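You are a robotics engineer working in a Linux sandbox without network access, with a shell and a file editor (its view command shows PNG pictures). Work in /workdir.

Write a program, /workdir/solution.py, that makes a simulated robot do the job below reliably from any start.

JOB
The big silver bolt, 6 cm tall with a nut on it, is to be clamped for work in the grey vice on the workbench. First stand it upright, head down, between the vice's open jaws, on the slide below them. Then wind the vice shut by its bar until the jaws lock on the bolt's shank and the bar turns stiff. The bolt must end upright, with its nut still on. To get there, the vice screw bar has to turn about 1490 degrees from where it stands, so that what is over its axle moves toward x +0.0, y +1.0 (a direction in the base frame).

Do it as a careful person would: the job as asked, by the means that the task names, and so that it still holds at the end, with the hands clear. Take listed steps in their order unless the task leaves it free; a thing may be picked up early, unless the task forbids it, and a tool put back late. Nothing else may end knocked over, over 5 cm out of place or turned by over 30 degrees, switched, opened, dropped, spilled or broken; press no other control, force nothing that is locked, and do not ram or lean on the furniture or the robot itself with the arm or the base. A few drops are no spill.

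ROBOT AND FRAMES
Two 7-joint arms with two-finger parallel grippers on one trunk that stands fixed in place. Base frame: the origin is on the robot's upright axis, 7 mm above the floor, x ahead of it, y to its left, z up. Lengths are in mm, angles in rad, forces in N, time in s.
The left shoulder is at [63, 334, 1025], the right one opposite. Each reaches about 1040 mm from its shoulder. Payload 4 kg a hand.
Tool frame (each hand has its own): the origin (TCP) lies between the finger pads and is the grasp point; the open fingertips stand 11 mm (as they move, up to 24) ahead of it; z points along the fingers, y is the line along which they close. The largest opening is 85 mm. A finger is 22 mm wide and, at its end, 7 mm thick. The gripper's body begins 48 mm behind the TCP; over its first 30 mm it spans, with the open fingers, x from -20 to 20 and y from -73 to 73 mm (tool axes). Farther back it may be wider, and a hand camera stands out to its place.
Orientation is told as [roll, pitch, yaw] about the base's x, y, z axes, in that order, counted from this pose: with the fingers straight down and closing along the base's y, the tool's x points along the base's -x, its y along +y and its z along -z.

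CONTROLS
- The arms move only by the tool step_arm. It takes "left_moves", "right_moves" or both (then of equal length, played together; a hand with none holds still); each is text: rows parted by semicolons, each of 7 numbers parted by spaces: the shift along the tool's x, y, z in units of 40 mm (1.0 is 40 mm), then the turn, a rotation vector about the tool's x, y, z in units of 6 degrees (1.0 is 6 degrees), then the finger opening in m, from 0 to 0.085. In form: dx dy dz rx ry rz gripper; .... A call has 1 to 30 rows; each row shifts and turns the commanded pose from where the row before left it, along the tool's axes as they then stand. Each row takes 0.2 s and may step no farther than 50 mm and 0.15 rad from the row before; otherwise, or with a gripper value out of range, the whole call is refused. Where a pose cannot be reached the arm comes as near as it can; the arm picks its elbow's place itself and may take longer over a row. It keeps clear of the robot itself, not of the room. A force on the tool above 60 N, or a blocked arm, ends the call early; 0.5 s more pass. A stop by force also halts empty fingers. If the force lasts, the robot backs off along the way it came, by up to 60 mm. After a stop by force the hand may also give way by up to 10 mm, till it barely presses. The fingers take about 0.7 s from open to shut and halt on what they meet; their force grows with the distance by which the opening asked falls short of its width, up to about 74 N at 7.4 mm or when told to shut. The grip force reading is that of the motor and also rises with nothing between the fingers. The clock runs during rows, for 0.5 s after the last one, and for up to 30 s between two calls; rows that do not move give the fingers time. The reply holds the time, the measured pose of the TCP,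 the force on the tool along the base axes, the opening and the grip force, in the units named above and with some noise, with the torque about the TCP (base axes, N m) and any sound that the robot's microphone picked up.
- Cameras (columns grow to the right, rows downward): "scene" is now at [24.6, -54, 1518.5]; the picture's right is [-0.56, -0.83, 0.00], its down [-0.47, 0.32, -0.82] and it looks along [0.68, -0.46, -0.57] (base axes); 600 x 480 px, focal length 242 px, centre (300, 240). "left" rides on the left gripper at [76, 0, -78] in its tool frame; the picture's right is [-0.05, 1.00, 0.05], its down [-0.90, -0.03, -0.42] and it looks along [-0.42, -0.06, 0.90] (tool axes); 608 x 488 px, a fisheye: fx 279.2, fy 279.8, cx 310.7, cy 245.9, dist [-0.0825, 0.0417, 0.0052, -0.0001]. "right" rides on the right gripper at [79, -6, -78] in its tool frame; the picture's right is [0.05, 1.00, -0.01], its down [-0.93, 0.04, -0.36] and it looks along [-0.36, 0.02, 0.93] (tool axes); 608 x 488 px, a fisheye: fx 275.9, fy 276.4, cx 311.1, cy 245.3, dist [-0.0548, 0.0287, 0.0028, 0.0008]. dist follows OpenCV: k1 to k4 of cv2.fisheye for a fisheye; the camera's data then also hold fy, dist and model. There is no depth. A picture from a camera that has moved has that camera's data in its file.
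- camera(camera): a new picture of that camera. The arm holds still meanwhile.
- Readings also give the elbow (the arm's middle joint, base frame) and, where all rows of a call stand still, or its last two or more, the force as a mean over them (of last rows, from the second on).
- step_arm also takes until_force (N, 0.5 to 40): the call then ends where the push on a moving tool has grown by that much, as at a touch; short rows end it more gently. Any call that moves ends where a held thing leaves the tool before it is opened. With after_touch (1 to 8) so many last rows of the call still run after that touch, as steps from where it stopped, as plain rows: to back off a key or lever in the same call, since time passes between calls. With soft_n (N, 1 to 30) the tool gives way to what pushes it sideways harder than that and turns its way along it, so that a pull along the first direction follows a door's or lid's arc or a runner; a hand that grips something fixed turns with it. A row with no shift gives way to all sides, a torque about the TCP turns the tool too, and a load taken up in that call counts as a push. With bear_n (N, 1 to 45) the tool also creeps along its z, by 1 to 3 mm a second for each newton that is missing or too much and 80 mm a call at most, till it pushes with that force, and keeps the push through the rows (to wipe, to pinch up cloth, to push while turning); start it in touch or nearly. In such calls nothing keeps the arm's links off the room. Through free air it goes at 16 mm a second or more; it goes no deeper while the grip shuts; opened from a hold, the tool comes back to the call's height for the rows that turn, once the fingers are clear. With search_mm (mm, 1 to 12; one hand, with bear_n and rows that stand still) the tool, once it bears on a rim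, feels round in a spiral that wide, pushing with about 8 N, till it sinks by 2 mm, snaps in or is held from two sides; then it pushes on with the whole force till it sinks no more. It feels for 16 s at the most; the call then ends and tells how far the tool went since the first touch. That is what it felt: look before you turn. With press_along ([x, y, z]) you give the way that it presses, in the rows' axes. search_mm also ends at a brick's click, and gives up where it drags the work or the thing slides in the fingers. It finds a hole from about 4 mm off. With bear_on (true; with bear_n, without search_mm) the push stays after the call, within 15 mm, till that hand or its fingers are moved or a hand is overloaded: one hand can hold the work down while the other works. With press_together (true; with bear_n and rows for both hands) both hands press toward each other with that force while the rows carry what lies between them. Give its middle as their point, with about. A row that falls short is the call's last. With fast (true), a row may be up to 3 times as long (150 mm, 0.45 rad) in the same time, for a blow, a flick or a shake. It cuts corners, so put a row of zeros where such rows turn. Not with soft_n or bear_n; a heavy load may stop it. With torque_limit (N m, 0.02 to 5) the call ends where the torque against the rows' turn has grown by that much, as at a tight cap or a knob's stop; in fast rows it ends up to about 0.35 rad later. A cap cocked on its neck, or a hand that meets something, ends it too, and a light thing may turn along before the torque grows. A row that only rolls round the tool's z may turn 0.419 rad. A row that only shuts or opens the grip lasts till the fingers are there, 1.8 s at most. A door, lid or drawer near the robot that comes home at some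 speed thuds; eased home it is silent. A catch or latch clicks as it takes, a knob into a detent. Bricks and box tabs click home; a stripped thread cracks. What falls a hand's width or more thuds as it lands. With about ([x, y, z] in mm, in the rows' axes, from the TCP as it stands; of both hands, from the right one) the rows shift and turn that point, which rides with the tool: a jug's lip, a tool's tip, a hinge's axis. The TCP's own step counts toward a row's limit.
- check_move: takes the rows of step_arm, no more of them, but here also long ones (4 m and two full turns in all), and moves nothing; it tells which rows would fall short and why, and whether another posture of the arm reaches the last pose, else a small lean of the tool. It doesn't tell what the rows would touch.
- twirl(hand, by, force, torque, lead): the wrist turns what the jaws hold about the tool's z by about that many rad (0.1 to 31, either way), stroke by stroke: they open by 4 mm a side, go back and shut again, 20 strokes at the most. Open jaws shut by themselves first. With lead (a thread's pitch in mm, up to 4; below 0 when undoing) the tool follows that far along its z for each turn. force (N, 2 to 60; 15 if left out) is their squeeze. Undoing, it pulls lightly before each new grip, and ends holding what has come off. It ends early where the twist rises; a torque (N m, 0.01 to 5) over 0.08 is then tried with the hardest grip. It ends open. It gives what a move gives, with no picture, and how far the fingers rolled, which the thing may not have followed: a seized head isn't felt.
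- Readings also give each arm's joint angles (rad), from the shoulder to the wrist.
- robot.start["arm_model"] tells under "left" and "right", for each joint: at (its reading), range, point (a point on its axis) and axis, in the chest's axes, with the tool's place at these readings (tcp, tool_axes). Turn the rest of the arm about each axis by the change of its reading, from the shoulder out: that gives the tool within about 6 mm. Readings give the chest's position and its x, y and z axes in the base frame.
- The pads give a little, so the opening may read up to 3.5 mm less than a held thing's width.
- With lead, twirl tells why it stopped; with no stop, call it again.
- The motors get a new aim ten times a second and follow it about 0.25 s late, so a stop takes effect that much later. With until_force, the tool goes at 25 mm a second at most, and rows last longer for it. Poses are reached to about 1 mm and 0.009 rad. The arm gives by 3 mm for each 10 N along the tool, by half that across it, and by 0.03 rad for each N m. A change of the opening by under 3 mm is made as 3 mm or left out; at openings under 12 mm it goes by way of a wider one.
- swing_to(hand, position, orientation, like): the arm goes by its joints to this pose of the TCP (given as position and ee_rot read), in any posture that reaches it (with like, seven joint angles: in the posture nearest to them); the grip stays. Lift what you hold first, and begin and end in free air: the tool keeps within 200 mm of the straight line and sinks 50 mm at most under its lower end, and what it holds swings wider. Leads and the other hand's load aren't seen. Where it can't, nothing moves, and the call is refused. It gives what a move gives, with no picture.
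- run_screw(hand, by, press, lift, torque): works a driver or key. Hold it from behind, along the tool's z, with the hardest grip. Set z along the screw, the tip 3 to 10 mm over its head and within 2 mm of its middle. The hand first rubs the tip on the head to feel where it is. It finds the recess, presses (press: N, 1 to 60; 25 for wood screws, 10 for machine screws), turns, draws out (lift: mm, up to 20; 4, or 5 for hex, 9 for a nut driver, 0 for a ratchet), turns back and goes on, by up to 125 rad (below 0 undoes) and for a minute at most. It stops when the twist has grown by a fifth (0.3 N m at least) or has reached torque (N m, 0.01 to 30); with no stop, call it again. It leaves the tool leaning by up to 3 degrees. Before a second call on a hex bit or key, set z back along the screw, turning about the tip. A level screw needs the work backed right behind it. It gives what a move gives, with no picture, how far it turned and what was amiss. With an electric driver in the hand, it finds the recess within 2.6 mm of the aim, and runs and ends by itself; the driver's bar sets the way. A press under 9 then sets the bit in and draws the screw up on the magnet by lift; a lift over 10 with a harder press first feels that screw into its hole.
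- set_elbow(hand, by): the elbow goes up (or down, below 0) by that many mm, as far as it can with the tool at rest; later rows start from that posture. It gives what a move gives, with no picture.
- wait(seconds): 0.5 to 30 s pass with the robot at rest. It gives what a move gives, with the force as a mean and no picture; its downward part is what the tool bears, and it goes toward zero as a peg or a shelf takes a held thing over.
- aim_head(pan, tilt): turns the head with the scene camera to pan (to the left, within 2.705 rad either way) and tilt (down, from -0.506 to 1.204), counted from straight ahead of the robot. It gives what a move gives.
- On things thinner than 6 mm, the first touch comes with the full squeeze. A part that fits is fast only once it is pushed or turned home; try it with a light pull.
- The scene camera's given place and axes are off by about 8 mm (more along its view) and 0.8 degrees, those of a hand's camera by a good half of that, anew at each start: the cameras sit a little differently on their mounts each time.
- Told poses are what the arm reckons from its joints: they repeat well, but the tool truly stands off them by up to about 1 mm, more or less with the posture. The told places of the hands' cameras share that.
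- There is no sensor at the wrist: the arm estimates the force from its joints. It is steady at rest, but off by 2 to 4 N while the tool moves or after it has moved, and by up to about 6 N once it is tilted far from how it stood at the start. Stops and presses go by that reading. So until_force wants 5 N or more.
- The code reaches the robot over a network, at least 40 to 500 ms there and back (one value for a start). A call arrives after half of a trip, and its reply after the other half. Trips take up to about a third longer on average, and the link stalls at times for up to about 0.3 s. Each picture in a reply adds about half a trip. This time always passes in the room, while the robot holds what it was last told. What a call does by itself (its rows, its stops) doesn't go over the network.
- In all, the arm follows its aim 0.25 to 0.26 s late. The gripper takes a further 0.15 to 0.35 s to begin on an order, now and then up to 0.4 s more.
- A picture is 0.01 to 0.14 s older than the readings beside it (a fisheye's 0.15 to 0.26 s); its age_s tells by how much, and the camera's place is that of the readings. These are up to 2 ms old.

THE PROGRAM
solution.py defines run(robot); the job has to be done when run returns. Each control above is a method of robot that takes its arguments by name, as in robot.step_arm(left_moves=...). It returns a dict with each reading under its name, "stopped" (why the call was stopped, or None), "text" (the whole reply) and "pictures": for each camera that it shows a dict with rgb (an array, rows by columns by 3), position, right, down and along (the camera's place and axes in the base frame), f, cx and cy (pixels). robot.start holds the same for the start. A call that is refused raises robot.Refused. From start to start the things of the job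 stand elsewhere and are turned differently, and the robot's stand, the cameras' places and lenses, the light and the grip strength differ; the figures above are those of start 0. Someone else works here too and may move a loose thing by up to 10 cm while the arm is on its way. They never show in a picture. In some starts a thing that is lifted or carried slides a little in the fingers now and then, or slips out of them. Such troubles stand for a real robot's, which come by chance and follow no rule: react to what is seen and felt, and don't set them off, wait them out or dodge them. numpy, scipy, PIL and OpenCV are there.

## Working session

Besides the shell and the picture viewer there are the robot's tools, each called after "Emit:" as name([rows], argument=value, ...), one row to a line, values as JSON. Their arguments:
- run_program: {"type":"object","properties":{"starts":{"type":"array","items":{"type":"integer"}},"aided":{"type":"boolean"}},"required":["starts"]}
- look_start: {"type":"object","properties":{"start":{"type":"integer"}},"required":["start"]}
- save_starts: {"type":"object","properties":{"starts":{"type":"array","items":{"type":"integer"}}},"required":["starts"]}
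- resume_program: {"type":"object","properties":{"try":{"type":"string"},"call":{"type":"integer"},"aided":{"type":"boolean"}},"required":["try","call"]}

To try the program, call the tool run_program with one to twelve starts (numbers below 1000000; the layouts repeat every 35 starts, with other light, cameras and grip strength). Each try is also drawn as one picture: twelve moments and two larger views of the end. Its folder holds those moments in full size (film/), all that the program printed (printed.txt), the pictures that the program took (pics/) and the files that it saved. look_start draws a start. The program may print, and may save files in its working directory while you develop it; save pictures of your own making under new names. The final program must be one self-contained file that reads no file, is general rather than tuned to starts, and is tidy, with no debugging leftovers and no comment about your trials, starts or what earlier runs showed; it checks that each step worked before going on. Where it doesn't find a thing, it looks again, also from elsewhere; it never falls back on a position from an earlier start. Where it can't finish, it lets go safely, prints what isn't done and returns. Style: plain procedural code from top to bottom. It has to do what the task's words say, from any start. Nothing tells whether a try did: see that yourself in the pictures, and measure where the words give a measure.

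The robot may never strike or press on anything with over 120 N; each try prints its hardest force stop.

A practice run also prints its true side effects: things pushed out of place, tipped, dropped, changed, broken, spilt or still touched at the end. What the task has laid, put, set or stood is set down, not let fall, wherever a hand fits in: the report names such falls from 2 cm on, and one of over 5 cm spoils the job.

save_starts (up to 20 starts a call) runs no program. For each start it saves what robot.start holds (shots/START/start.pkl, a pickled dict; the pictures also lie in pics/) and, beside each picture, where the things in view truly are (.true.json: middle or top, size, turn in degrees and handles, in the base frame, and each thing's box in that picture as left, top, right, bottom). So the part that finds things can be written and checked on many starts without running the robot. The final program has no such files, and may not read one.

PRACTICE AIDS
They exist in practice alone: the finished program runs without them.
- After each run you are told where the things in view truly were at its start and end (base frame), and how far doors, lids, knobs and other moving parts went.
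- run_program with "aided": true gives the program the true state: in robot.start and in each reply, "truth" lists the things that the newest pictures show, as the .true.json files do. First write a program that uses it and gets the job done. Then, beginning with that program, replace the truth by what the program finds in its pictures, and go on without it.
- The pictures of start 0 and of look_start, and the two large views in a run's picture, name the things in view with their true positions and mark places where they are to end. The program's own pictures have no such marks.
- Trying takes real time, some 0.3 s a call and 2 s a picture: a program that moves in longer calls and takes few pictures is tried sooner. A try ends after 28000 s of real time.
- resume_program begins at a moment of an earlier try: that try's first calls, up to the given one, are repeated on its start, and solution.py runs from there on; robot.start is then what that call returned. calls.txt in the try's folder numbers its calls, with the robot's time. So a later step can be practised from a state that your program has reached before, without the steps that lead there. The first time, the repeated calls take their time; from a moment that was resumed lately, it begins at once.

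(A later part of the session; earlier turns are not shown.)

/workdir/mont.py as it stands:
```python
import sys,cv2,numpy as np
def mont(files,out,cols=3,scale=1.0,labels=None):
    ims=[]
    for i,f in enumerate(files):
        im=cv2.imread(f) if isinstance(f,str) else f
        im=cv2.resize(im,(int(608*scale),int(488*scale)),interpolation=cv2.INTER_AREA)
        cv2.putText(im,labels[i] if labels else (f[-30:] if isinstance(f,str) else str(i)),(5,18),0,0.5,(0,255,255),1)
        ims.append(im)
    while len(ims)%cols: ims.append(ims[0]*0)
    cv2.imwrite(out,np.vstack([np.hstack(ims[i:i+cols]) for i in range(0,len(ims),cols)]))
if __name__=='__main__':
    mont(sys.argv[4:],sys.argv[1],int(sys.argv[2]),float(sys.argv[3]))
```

View /workdir/v/a.png

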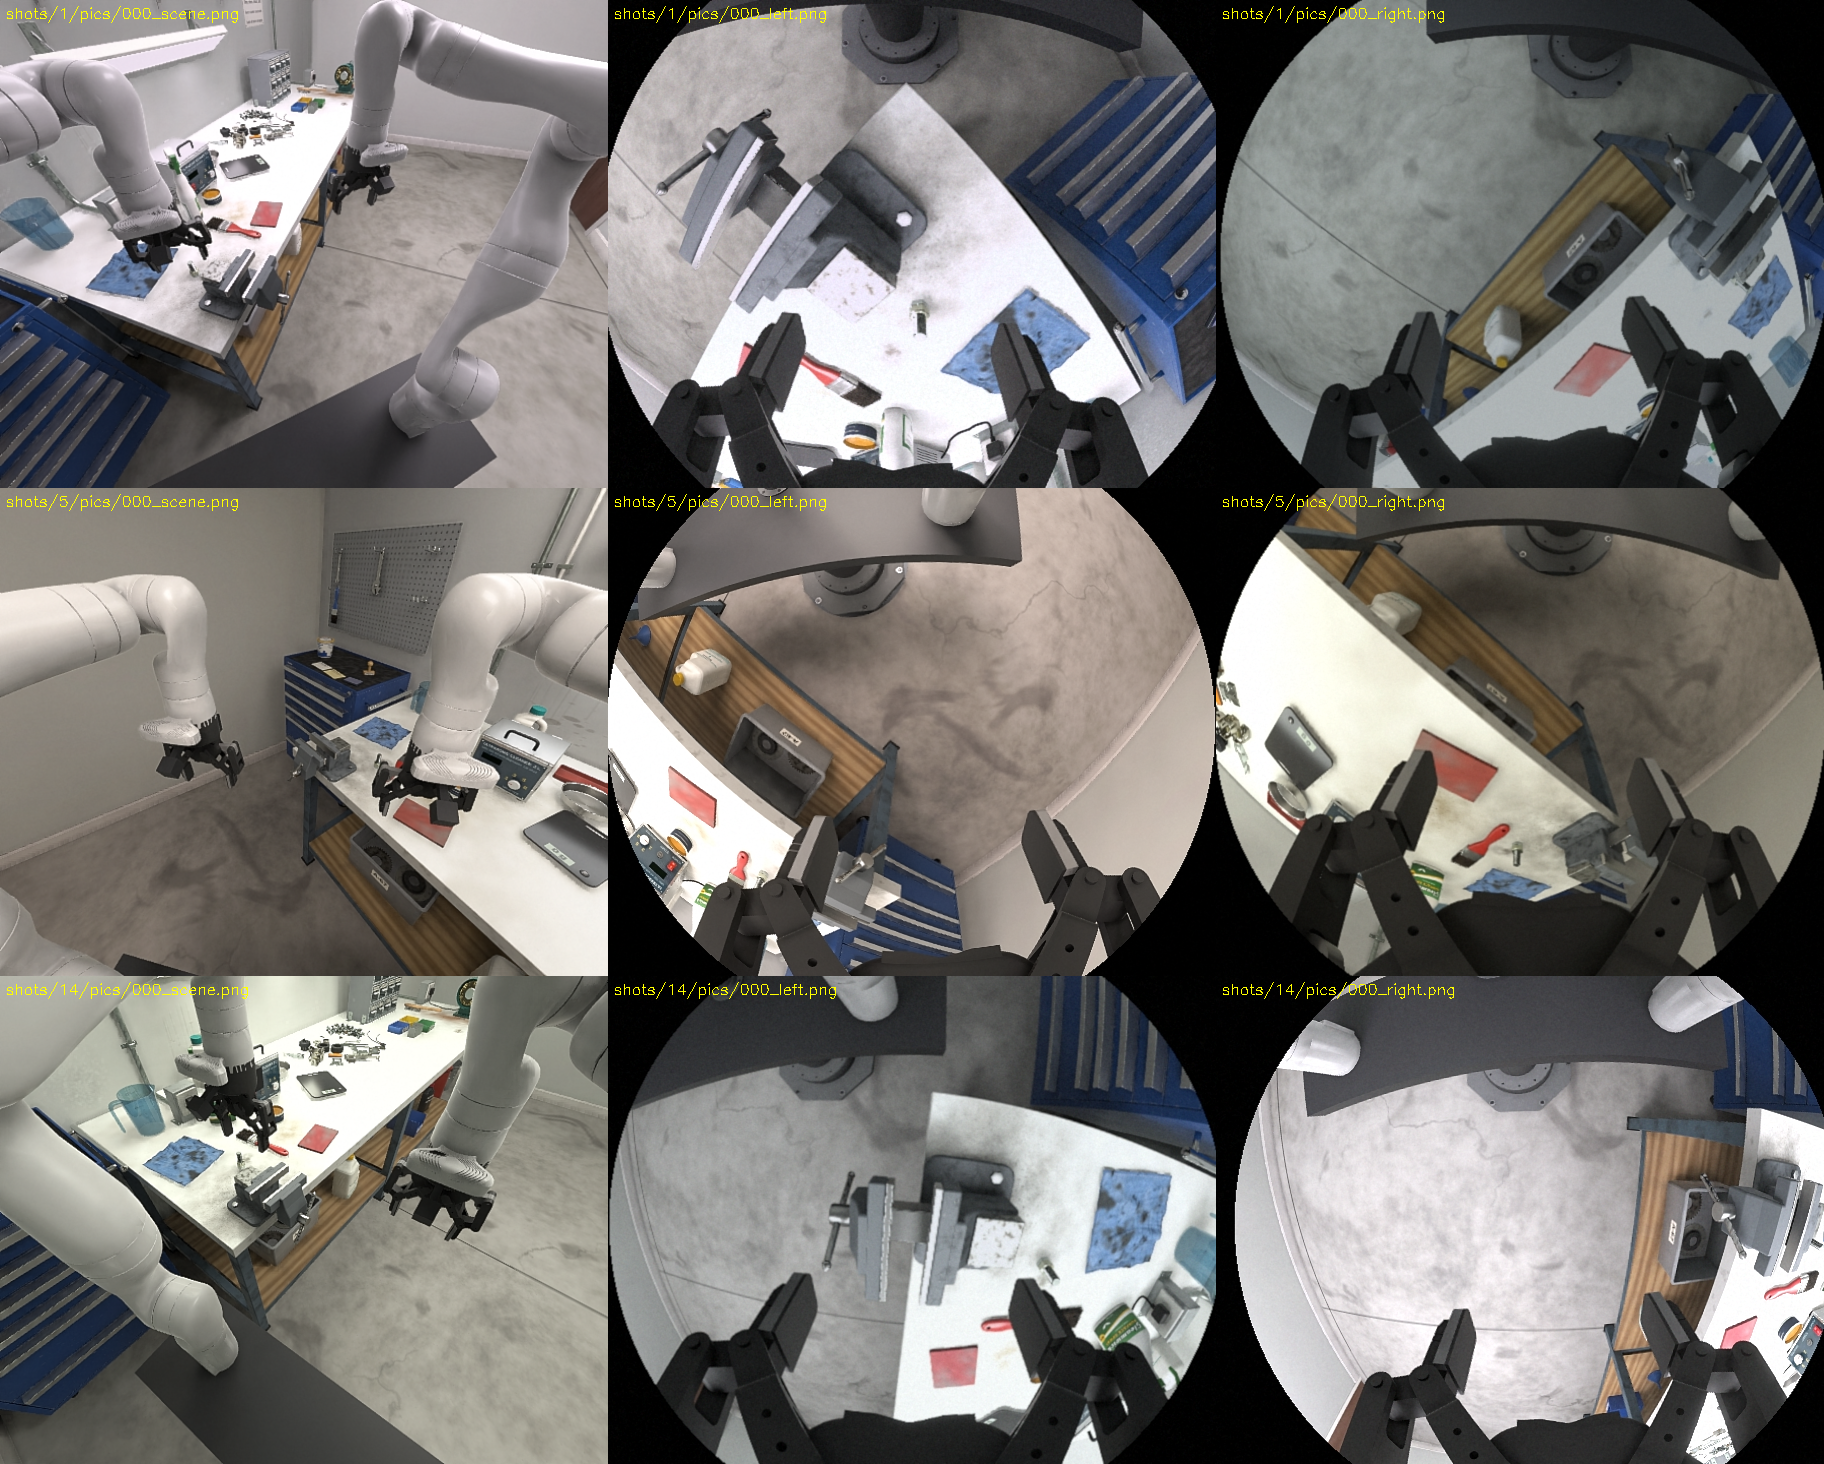

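View /workdir/v/b.png

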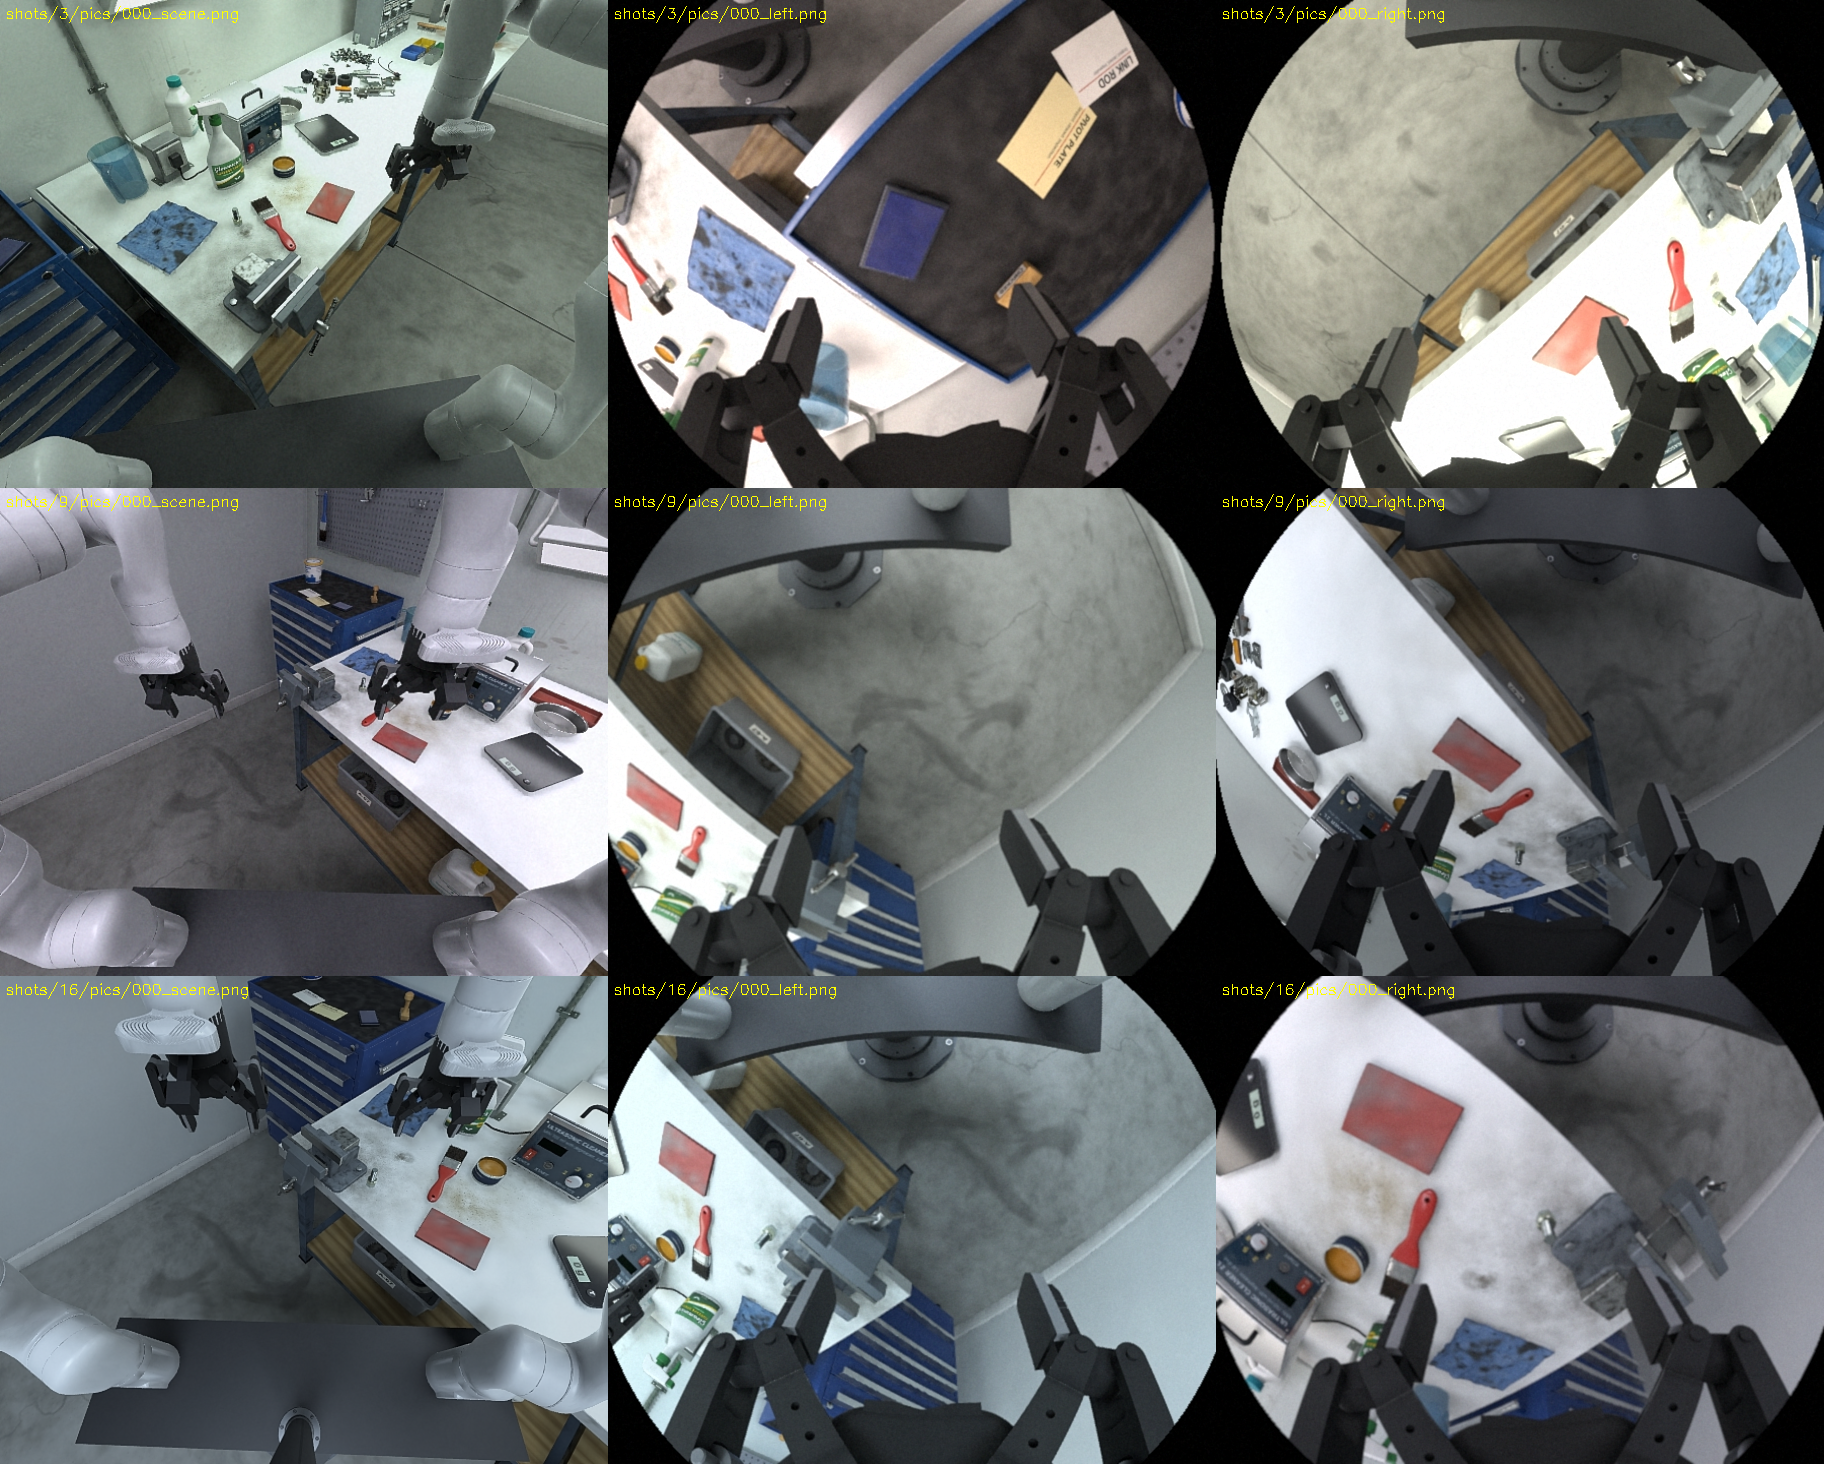

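```bash
cd /workdir; cat > lib0.py <<'E'
import numpy as np, cv2, pickle, math
from scipy.spatial.transform import Rotation as Rot
R0=np.diag([-1.,1,-1]); UP=np.array([0,0,1.])
def unit(v): v=np.asarray(v,float); return v/np.linalg.norm(v)
def pose(st,h): return np.array(st[h+'_position'],float), Rot.from_euler('xyz',st[h+'_ee_rot']).as_matrix()@R0
def rows_between(p,R,q,S,grip,step=40.,turn=0.13):
    rv=Rot.from_matrix(R.T@S).as_rotvec()
    n=max(1,math.ceil(np.linalg.norm(q-p)/step),math.ceil(np.linalg.norm(rv)/turn))
    rows=[]
    for i in range(n):
        Ri=R@Rot.from_rotvec(rv*i/n).as_matrix()
        rows.append([*(Ri.T@(q-p)/n/40),*(rv/n/np.radians(6)),grip/1000])
    return rows
def txt(rows): return '; '.join(' '.join(f'{v:.5f}' for v in r) for r in rows)
class Bot:
    def __init__(s,robot): s.r=robot; s.st=robot.start; s.log=[]
    def go(s,h,q,S,grip,step=40.,turn=0.13,**kw):
        p,R=pose(s.st,h)
        rows=rows_between(p,R,np.array(q,float),S,grip,step,turn)
        for i in range(0,len(rows),30):
            s.st=s.r.step_arm(**{h+'_moves':txt(rows[i:i+30])},**kw)
            if s.st['stopped']: print('stopped',s.st['stopped']); break
        p,R=pose(s.st,h)
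        print('go',h,np.round(q,1),'err',np.round(p-q,1),round(np.linalg.norm(Rot.from_matrix(R.T@S).as_rotvec()),3),s.st[h+'_joint angles'],list(s.st['pictures']))
        return s.st
    def pic(s,c):
        r=s.r.camera(camera=c); s.log.append(dict(r)); return r['pictures'][c]
def frame(z,x):
    z=unit(z); x=unit(np.asarray(x)-z*np.dot(z,x)); return np.column_stack([x,np.cross(z,x),z])
def thing(st,n):
    t=st['truth']
    if isinstance(t,dict): t=t['things']
    for a in t:
        if a['name']==n: return a
E
cat lib0.py > solution.py; cat >> solution.py <<'E'
def run(robot):
    b=Bot(robot)
    print(robot.start['truth'])
    bar=thing(robot.start,'vice screw bar'); bolt=thing(robot.start,'axle bolt')
    o=np.array(bar['centre']); a=unit(bar['axis']); l=np.cross(UP,a)
    V=np.column_stack([a,l,UP])
    h='left'
    b.go('right',[330,-400,1200],R0,85)
    print(b.st['text'])
    def view(t,z,x):
        b.go(h,o+V@np.array(t,float),frame(V@np.array(z,float),V@np.array(x,float)),85); b.pic(h)
    view([130,0,200],[0,0,-1],[-1,0,0])
    print(b.log[-1]['text'])
    view([130,0,120],[0,0,-1],[-1,0,0])
    view([180,0,110],[0,0,-1],[-1,0,0])
    view([60,0,110],[0,0,-1],[-1,0,0])
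    view([-10,0,110],[0.3,0,-1],[-1,0,0])
    view([-50,0,90],[0.8,0,-1],[-1,0,0])
    view([0,0,140],[0,0,-1],[-1,0,0])
    view([20,-76,110],[0,0,-1],[0,1,0])
    view([95,-76,110],[0,0,-1],[0,1,0])
    view([95,0,120],[0,0,-1],[0,1,0])
    view([95,70,120],[0,-.5,-1],[0,1,0])
    view([20,90,100],[0,-.8,-1],[0,1,0])
    view([95,0,150],[0,0,-1],[-1,0,0])
    view([95,76,110],[0,0,-1],[0,-1,0])
    view([95,-60,120],[0,.4,-1],[0,-1,0])
    view([20,-80,110],[0,.6,-1],[0,-1,0])
    view([95,0,170],[0,0,-1],[-1,0,0])
    c=np.array(bolt['centre'])
    for d in (170,100,55):
        b.go(h,c+[0,0,d],R0,85); b.pic(h)
    pickle.dump(b.log,open('log.pkl','wb'))
E
```

```text
(no output)
```

Emit:
run_program(starts=[4], aided=true)

```text
start 4: the program ran to its end; ended at 51 s after 41 calls; force stops 0; side effects: none; picture: runs/003_start4/film.png
truly, at the start (base frame, mm): axle bolt middle [541.0, -123.0, 882.0], turned -122.0 degrees; vice screw bar middle [401.0, 80.0, 898.0], turned to 2280.0 degrees (shut 0.0, open 200.0); vice jaw middle [498.0, 76.0, 915.0], slid to 38.0 (shut 0.0, open 80.0); axle nut middle [541.0, -123.0, 869.0], turned -122.0 degrees; scouring pad middle [610.0, -289.0, 857.0]
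truly, at the end (base frame, mm): axle bolt middle [541.0, -123.0, 882.0], turned -122.0 degrees; vice jaws top [495.0, 76.0, 914.0], turned -92.0 degrees; vice screw bar middle [401.0, 80.0, 898.0], turned to 2280.0 degrees (shut 0.0, open 200.0); axle nut middle [541.0, -123.0, 869.0], turned -122.0 degrees; grease brush middle [705.0, -114.0, 861.0], turned 2.0 degrees; scouring pad middle [610.0, -289.0, 857.0]; vice jaw middle [498.0, 76.0, 915.0], slid to 38.0 (shut 0.0, open 80.0); grease tin middle [782.0, -256.0, 872.0], turned -130.0 degrees; spray bottle middle [938.0, -135.0, 987.0], turned -55.0 degrees; parts scale tare button middle [705.0, -504.0, 871.0], slid to -0.0 (shut 0.0, open 2.0); shop rag middle [907.0, 85.0, 854.0], its own corners [[797.0, 172.0, 853.0], [826.0, -24.0, 855.0], [1018.0, 2.0, 854.0], [995.0, 193.0, 854.0]], 100% lying open; cleaner power switch middle [935.0, -296.0, 912.0], turned to -9.0 degrees (shut -9.0, open 9.0)
truly, parts that move: vice screw bar turns from 0 (shut) to 200 (open) degrees: 2280 at the start, 2280 to 2280 on the way, 2280 at the end; vice jaw slides from 0 (shut) to 80 (open) mm: 38 at the start, 38 to 38 on the way, 38 at the end; spray bottle trigger turns from 0 (shut) to 20 (open) degrees: -0 at the start, -0 to -0 on the way, -0 at the end; parts scale tare button slides from 0 (shut) to 2 (open) mm: -0 at the start, -0 to -0 on the way, -0 at the end; cleaner power switch turns from -9 (shut) to 9 (open) degrees: -9 at the start, -9 to -9 on the way, -9 at the end
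41, 1.817, 3.058]
right_elbow: [27.1, -433.0, 1431.0]
right joints allow a turn about the tool's z of: [6.283, -0.524]
chest position: [-0.2, -0.2, 1024.6]
chest axes: [[1.0, 0.0, 0.0], [0.0, 1.0, 0.0001], [0.0, -0.0001, 1.0]]
head pan, tilt: [0.227, 0.935]
go left [ 530.9   74.8 1098. ] err [-0.2 -0.6 -0.3] 0.009 [0.318, 0.593, -0.401, 0.913, 0.225, 1.677, 2.552] []
taken
go left [ 530.9   74.8 1018. ] err [0.9 0.4 0.1] 0.005 [0.276, 0.6, -0.412, 1.164, 0.229, 1.415, 2.527] []
go left [ 580.9   72.8 1008. ] err [-0.6 -0.6 -0.9] 0.009 [0.284, 0.723, -0.394, 0.977, 0.253, 1.482, 2.566] []
go left [ 461.    77.6 1008. ] err [-0.4  1.2  1.1] 0.01 [0.29, 0.454, -0.424, 1.436, 0.197, 1.288, 2.454] []
go left [ 391.    80.4 1008. ] err [0.2 0.  1. ] 0.011 [0.401, 0.176, -0.443, 1.854, 0.335, 0.949, 2.176] []
go left [351.  82. 988.] err [ 0.2 -0.4 -0.5] 0.005 [0.876, 0.089, -0.325, 2.239, 0.99, 0.792, 1.271] []
go left [ 401.   80. 1038.] err [0.2 0.6 0. ] 0.007 [0.335, 0.314, -0.394, 1.536, 0.117, 1.314, 2.44] []
go left [ 417.9    3.3 1008. ] err [-0.1  0.4 -0.1] 0.003 [0.171, 1.237, -2.011, 1.374, 1.293, 2.051, 3.063] []
go left [4.929e+02 3.000e-01 1.008e+03] err [-74.5   3.1  -1.2] 0.005 [0.171, 1.237, -2.005, 1.374, 1.293, 2.049, 3.067] []
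go left [ 495.9   76.2 1018. ] err [-75.2 -69.6 -10.7] 0.01 [0.161, 1.236, -2.007, 1.382, 1.295, 2.046, 3.063] []
go left [ 498.7  146.1 1018. ] err [ -68.6 -121.2   -9.6] 0.403 [0.091, 1.279, -2.096, 1.445, 1.323, 2.049, 3.063] []
go left [424.6 169.1 998. ] err [ -1.7 -20.2   1.4] 0.082 [-0.288, 1.689, -2.669, 1.89, 1.302, 2.049, 3.065] []
go left [ 495.9   76.2 1048. ] err [-0.4  0.1  0.1] 0.004 [-0.061, 0.929, -1.58, 1.197, 0.965, 1.801, 1.969] []
go left [ 499.   152.1 1008. ] err [ 0.5  0.6 -0.1] 0.006 [-0.279, 0.761, -1.307, 1.417, 0.733, 1.504, 0.611] []
go left [ 493.5   16.3 1018. ] err [ 0.1  0.5 -0.3] 0.007 [0.471, 0.913, -0.93, 0.846, 0.873, 1.953, 0.532] []
go left [ 4.178e+02 -7.000e-01  1.008e+03] err [-1.   0.2  0.4] 0.011 [0.684, 0.852, -0.674, 0.967, 0.712, 1.957, 0.421] []
go left [ 495.9   76.2 1068. ] err [ 0.4 -0.4 -0.5] 0.008 [-0.026, 0.752, -1.262, 1.141, 0.707, 1.686, 2.145] []
go left [ 541. -123. 1052.] err [-2.6  8.6 -0.8] 0.003 [0.726, 1.091, -0.953, 0.079, 0.925, 2.005, 2.346] []
go left [ 541. -123.  982.] err [-0.2  0.5  0.6] 0.003 [0.571, 1.096, -1.065, 0.478, 0.922, 1.78, 2.145] []
go left [ 541. -123.  937.] err [0.6 0.1 0. ] 0.003 [0.518, 1.121, -1.058, 0.628, 0.911, 1.663, 2.082] []
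```

```bash
cd /workdir; ls runs/003_start4 runs/003_start4/*/ | head -100; head -30 runs/003_start4/printed.txt; head -5 runs/003_start4/calls.txt | cut -c1-300; F=(runs/003_start4/pics/*left.png); python3 mont.py v/a.png 3 1 ${F[@]:1:9};  python3 mont.py v/b.png 3 1 ${F[@]:12:9}
```

```text
runs/003_start4:
calls.txt
film
film.png
log.pkl
pics
printed.txt
solution.py

runs/003_start4/film/:
00_0s.png
01_6s.png
02_12s.png
03_12s.png
04_17s.png
05_22s.png
06_28s.png
07_35s.png
08_43s.png
09_43s.png
10_48s.png
11_51s.png

runs/003_start4/pics/:
000_left.json
000_left.png
000_right.json
000_right.png
000_scene.json
000_scene.png
003_left.json
003_left.png
006_left.json
006_left.png
008_left.json
008_left.png
010_left.json
010_left.png
013_left.json
013_left.png
015_left.json
015_left.png
018_left.json
018_left.png
020_left.json
020_left.png
023_left.json
023_left.png
025_left.json
025_left.png
027_left.json
027_left.png
030_left.json
030_left.png
032_left.json
032_left.png
035_left.json
035_left.png
037_left.json
037_left.png
039_left.json
039_left.png
042_left.json
042_left.png
044_left.json
044_left.png
047_left.json
047_left.png
049_left.json
049_left.png
[{'name': 'axle bolt', 'centre': [541.0, -123.0, 882.0], 'size': [24.0, 28.0, 60.0], 'yaw': -122.0, 'tilt': 0, 'foot_top_z': [852.0, 912.0]}, {'name': 'vice screw bar', 'centre': [401.0, 80.0, 898.0], 'handles': [[399.0, 80.0, 898.0]], 'moves': 'turns', 'axis': [1.0, -0.04, 0.0], 'pivot': [417.0, 79.0, 898.0], 'now': 2280.0, 'shut_open': [0.0, 200.0]}, {'name': 'vice jaw', 'centre': [498.0, 76.0, 915.0], 'moves': 'slides', 'axis': [-1.0, 0.04, 0.0], 'now': 38.0, 'shut_open': [0.0, 80.0]}, {'name': 'axle nut', 'centre': [541.0, -123.0, 869.0], 'size': [24.0, 28.0, 13.0], 'yaw': -122.0, 'tilt': 0, 'foot_top_z': [862.0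, 875.0]}, {'name': 'scouring pad', 'centre': [610.0, -289.0, 857.0], 'corners': [[670.0, -354.0, 858.0], [646.0, -208.0, 857.0], [549.0, -224.0, 858.0], [574.0, -370.0, 857.0]], 'top_z': 862.0}]
go right [ 330 -400 1200] err [-0.1 -0.7 -0.2] 0.004 [1.183, -0.272, 1.058, 1.456, 0.241, 1.817, 3.058] []
clock: 3.0
left_position: [423.3, 181.0, 1136.7]
left_ee_rot: [0.0, -0.001, 0.0]
left_wrist_force: [0.0, -0.8, 0.5]
left_wrist_torque: [0.09, 0.03, -0.02]
left_opening: 85.1
left_gripper_force: 0.1
left_joint angles: [0.079, 0.209, -0.4, 1.349, 0.082, 1.597, 2.672]
left_elbow: [144.9, 329.1, 1437.0]
right_position: [329.9, -400.7, 1199.8]
right_ee_rot: [0.003, 0.0, -0.002]
right_wrist_force: [1.4, -2.4, -0.6]
right_wrist_torque: [0.4, 0.45, -0.12]
right_opening: 85.1
right_gripper_force: 0.1
right_joint angles: [1.183, -0.272, 1.058, 1.456, 0.241, 1.817, 3.058]
right_elbow: [27.1, -433.0, 1431.0]
right joints allow a turn about the tool's z of: [6.283, -0.524]
chest position: [-0.2, -0.2, 1024.6]
chest axes: [[1.0, 0.0, 0.0], [0.0, 1.0, 0.0001], [0.0, -0.0001, 1.0]]
head pan, tilt: [0.227, 0.935]
go left [ 530.9   74.8 1098. ] err [-0.2 -0.6 -0.3] 0.009 [0.318, 0.593, -0.401, 0.913, 0.225, 1.677, 2.552] []
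taken
go left [ 530.9   74.8 1018. ] err [0.9 0.4 0.1] 0.005 [0.276, 0.6, -0.412, 1.164, 0.229, 1.415, 2.527] []
go left [ 580.9   72.8 1008. ] err [-0.6 -0.6 -0.9] 0.009 [0.284, 0.723, -0.394, 0.977, 0.253, 1.482, 2.566] []
go left [ 461.    77.6 1008. ] err [-0.4  1.2  1.1] 0.01 [0.29, 0.454, -0.424, 1.436, 0.197, 1.288, 2.454] []
go left [ 391.    80.4 1008. ] err [0.2 0.  1. ] 0.011 [0.401, 0.176, -0.443, 1.854, 0.335, 0.949, 2.176] []
go left [351.  82. 988.] err [ 0.2 -0.4 -0.5] 0.005 [0.876, 0.089, -0.325, 2.239, 0.99, 0.792, 1.271] []
1 3.0 s step_arm
2 4.6 s step_arm
3 4.9 s camera
4 6.2 s step_arm
5 6.6 s camera
```

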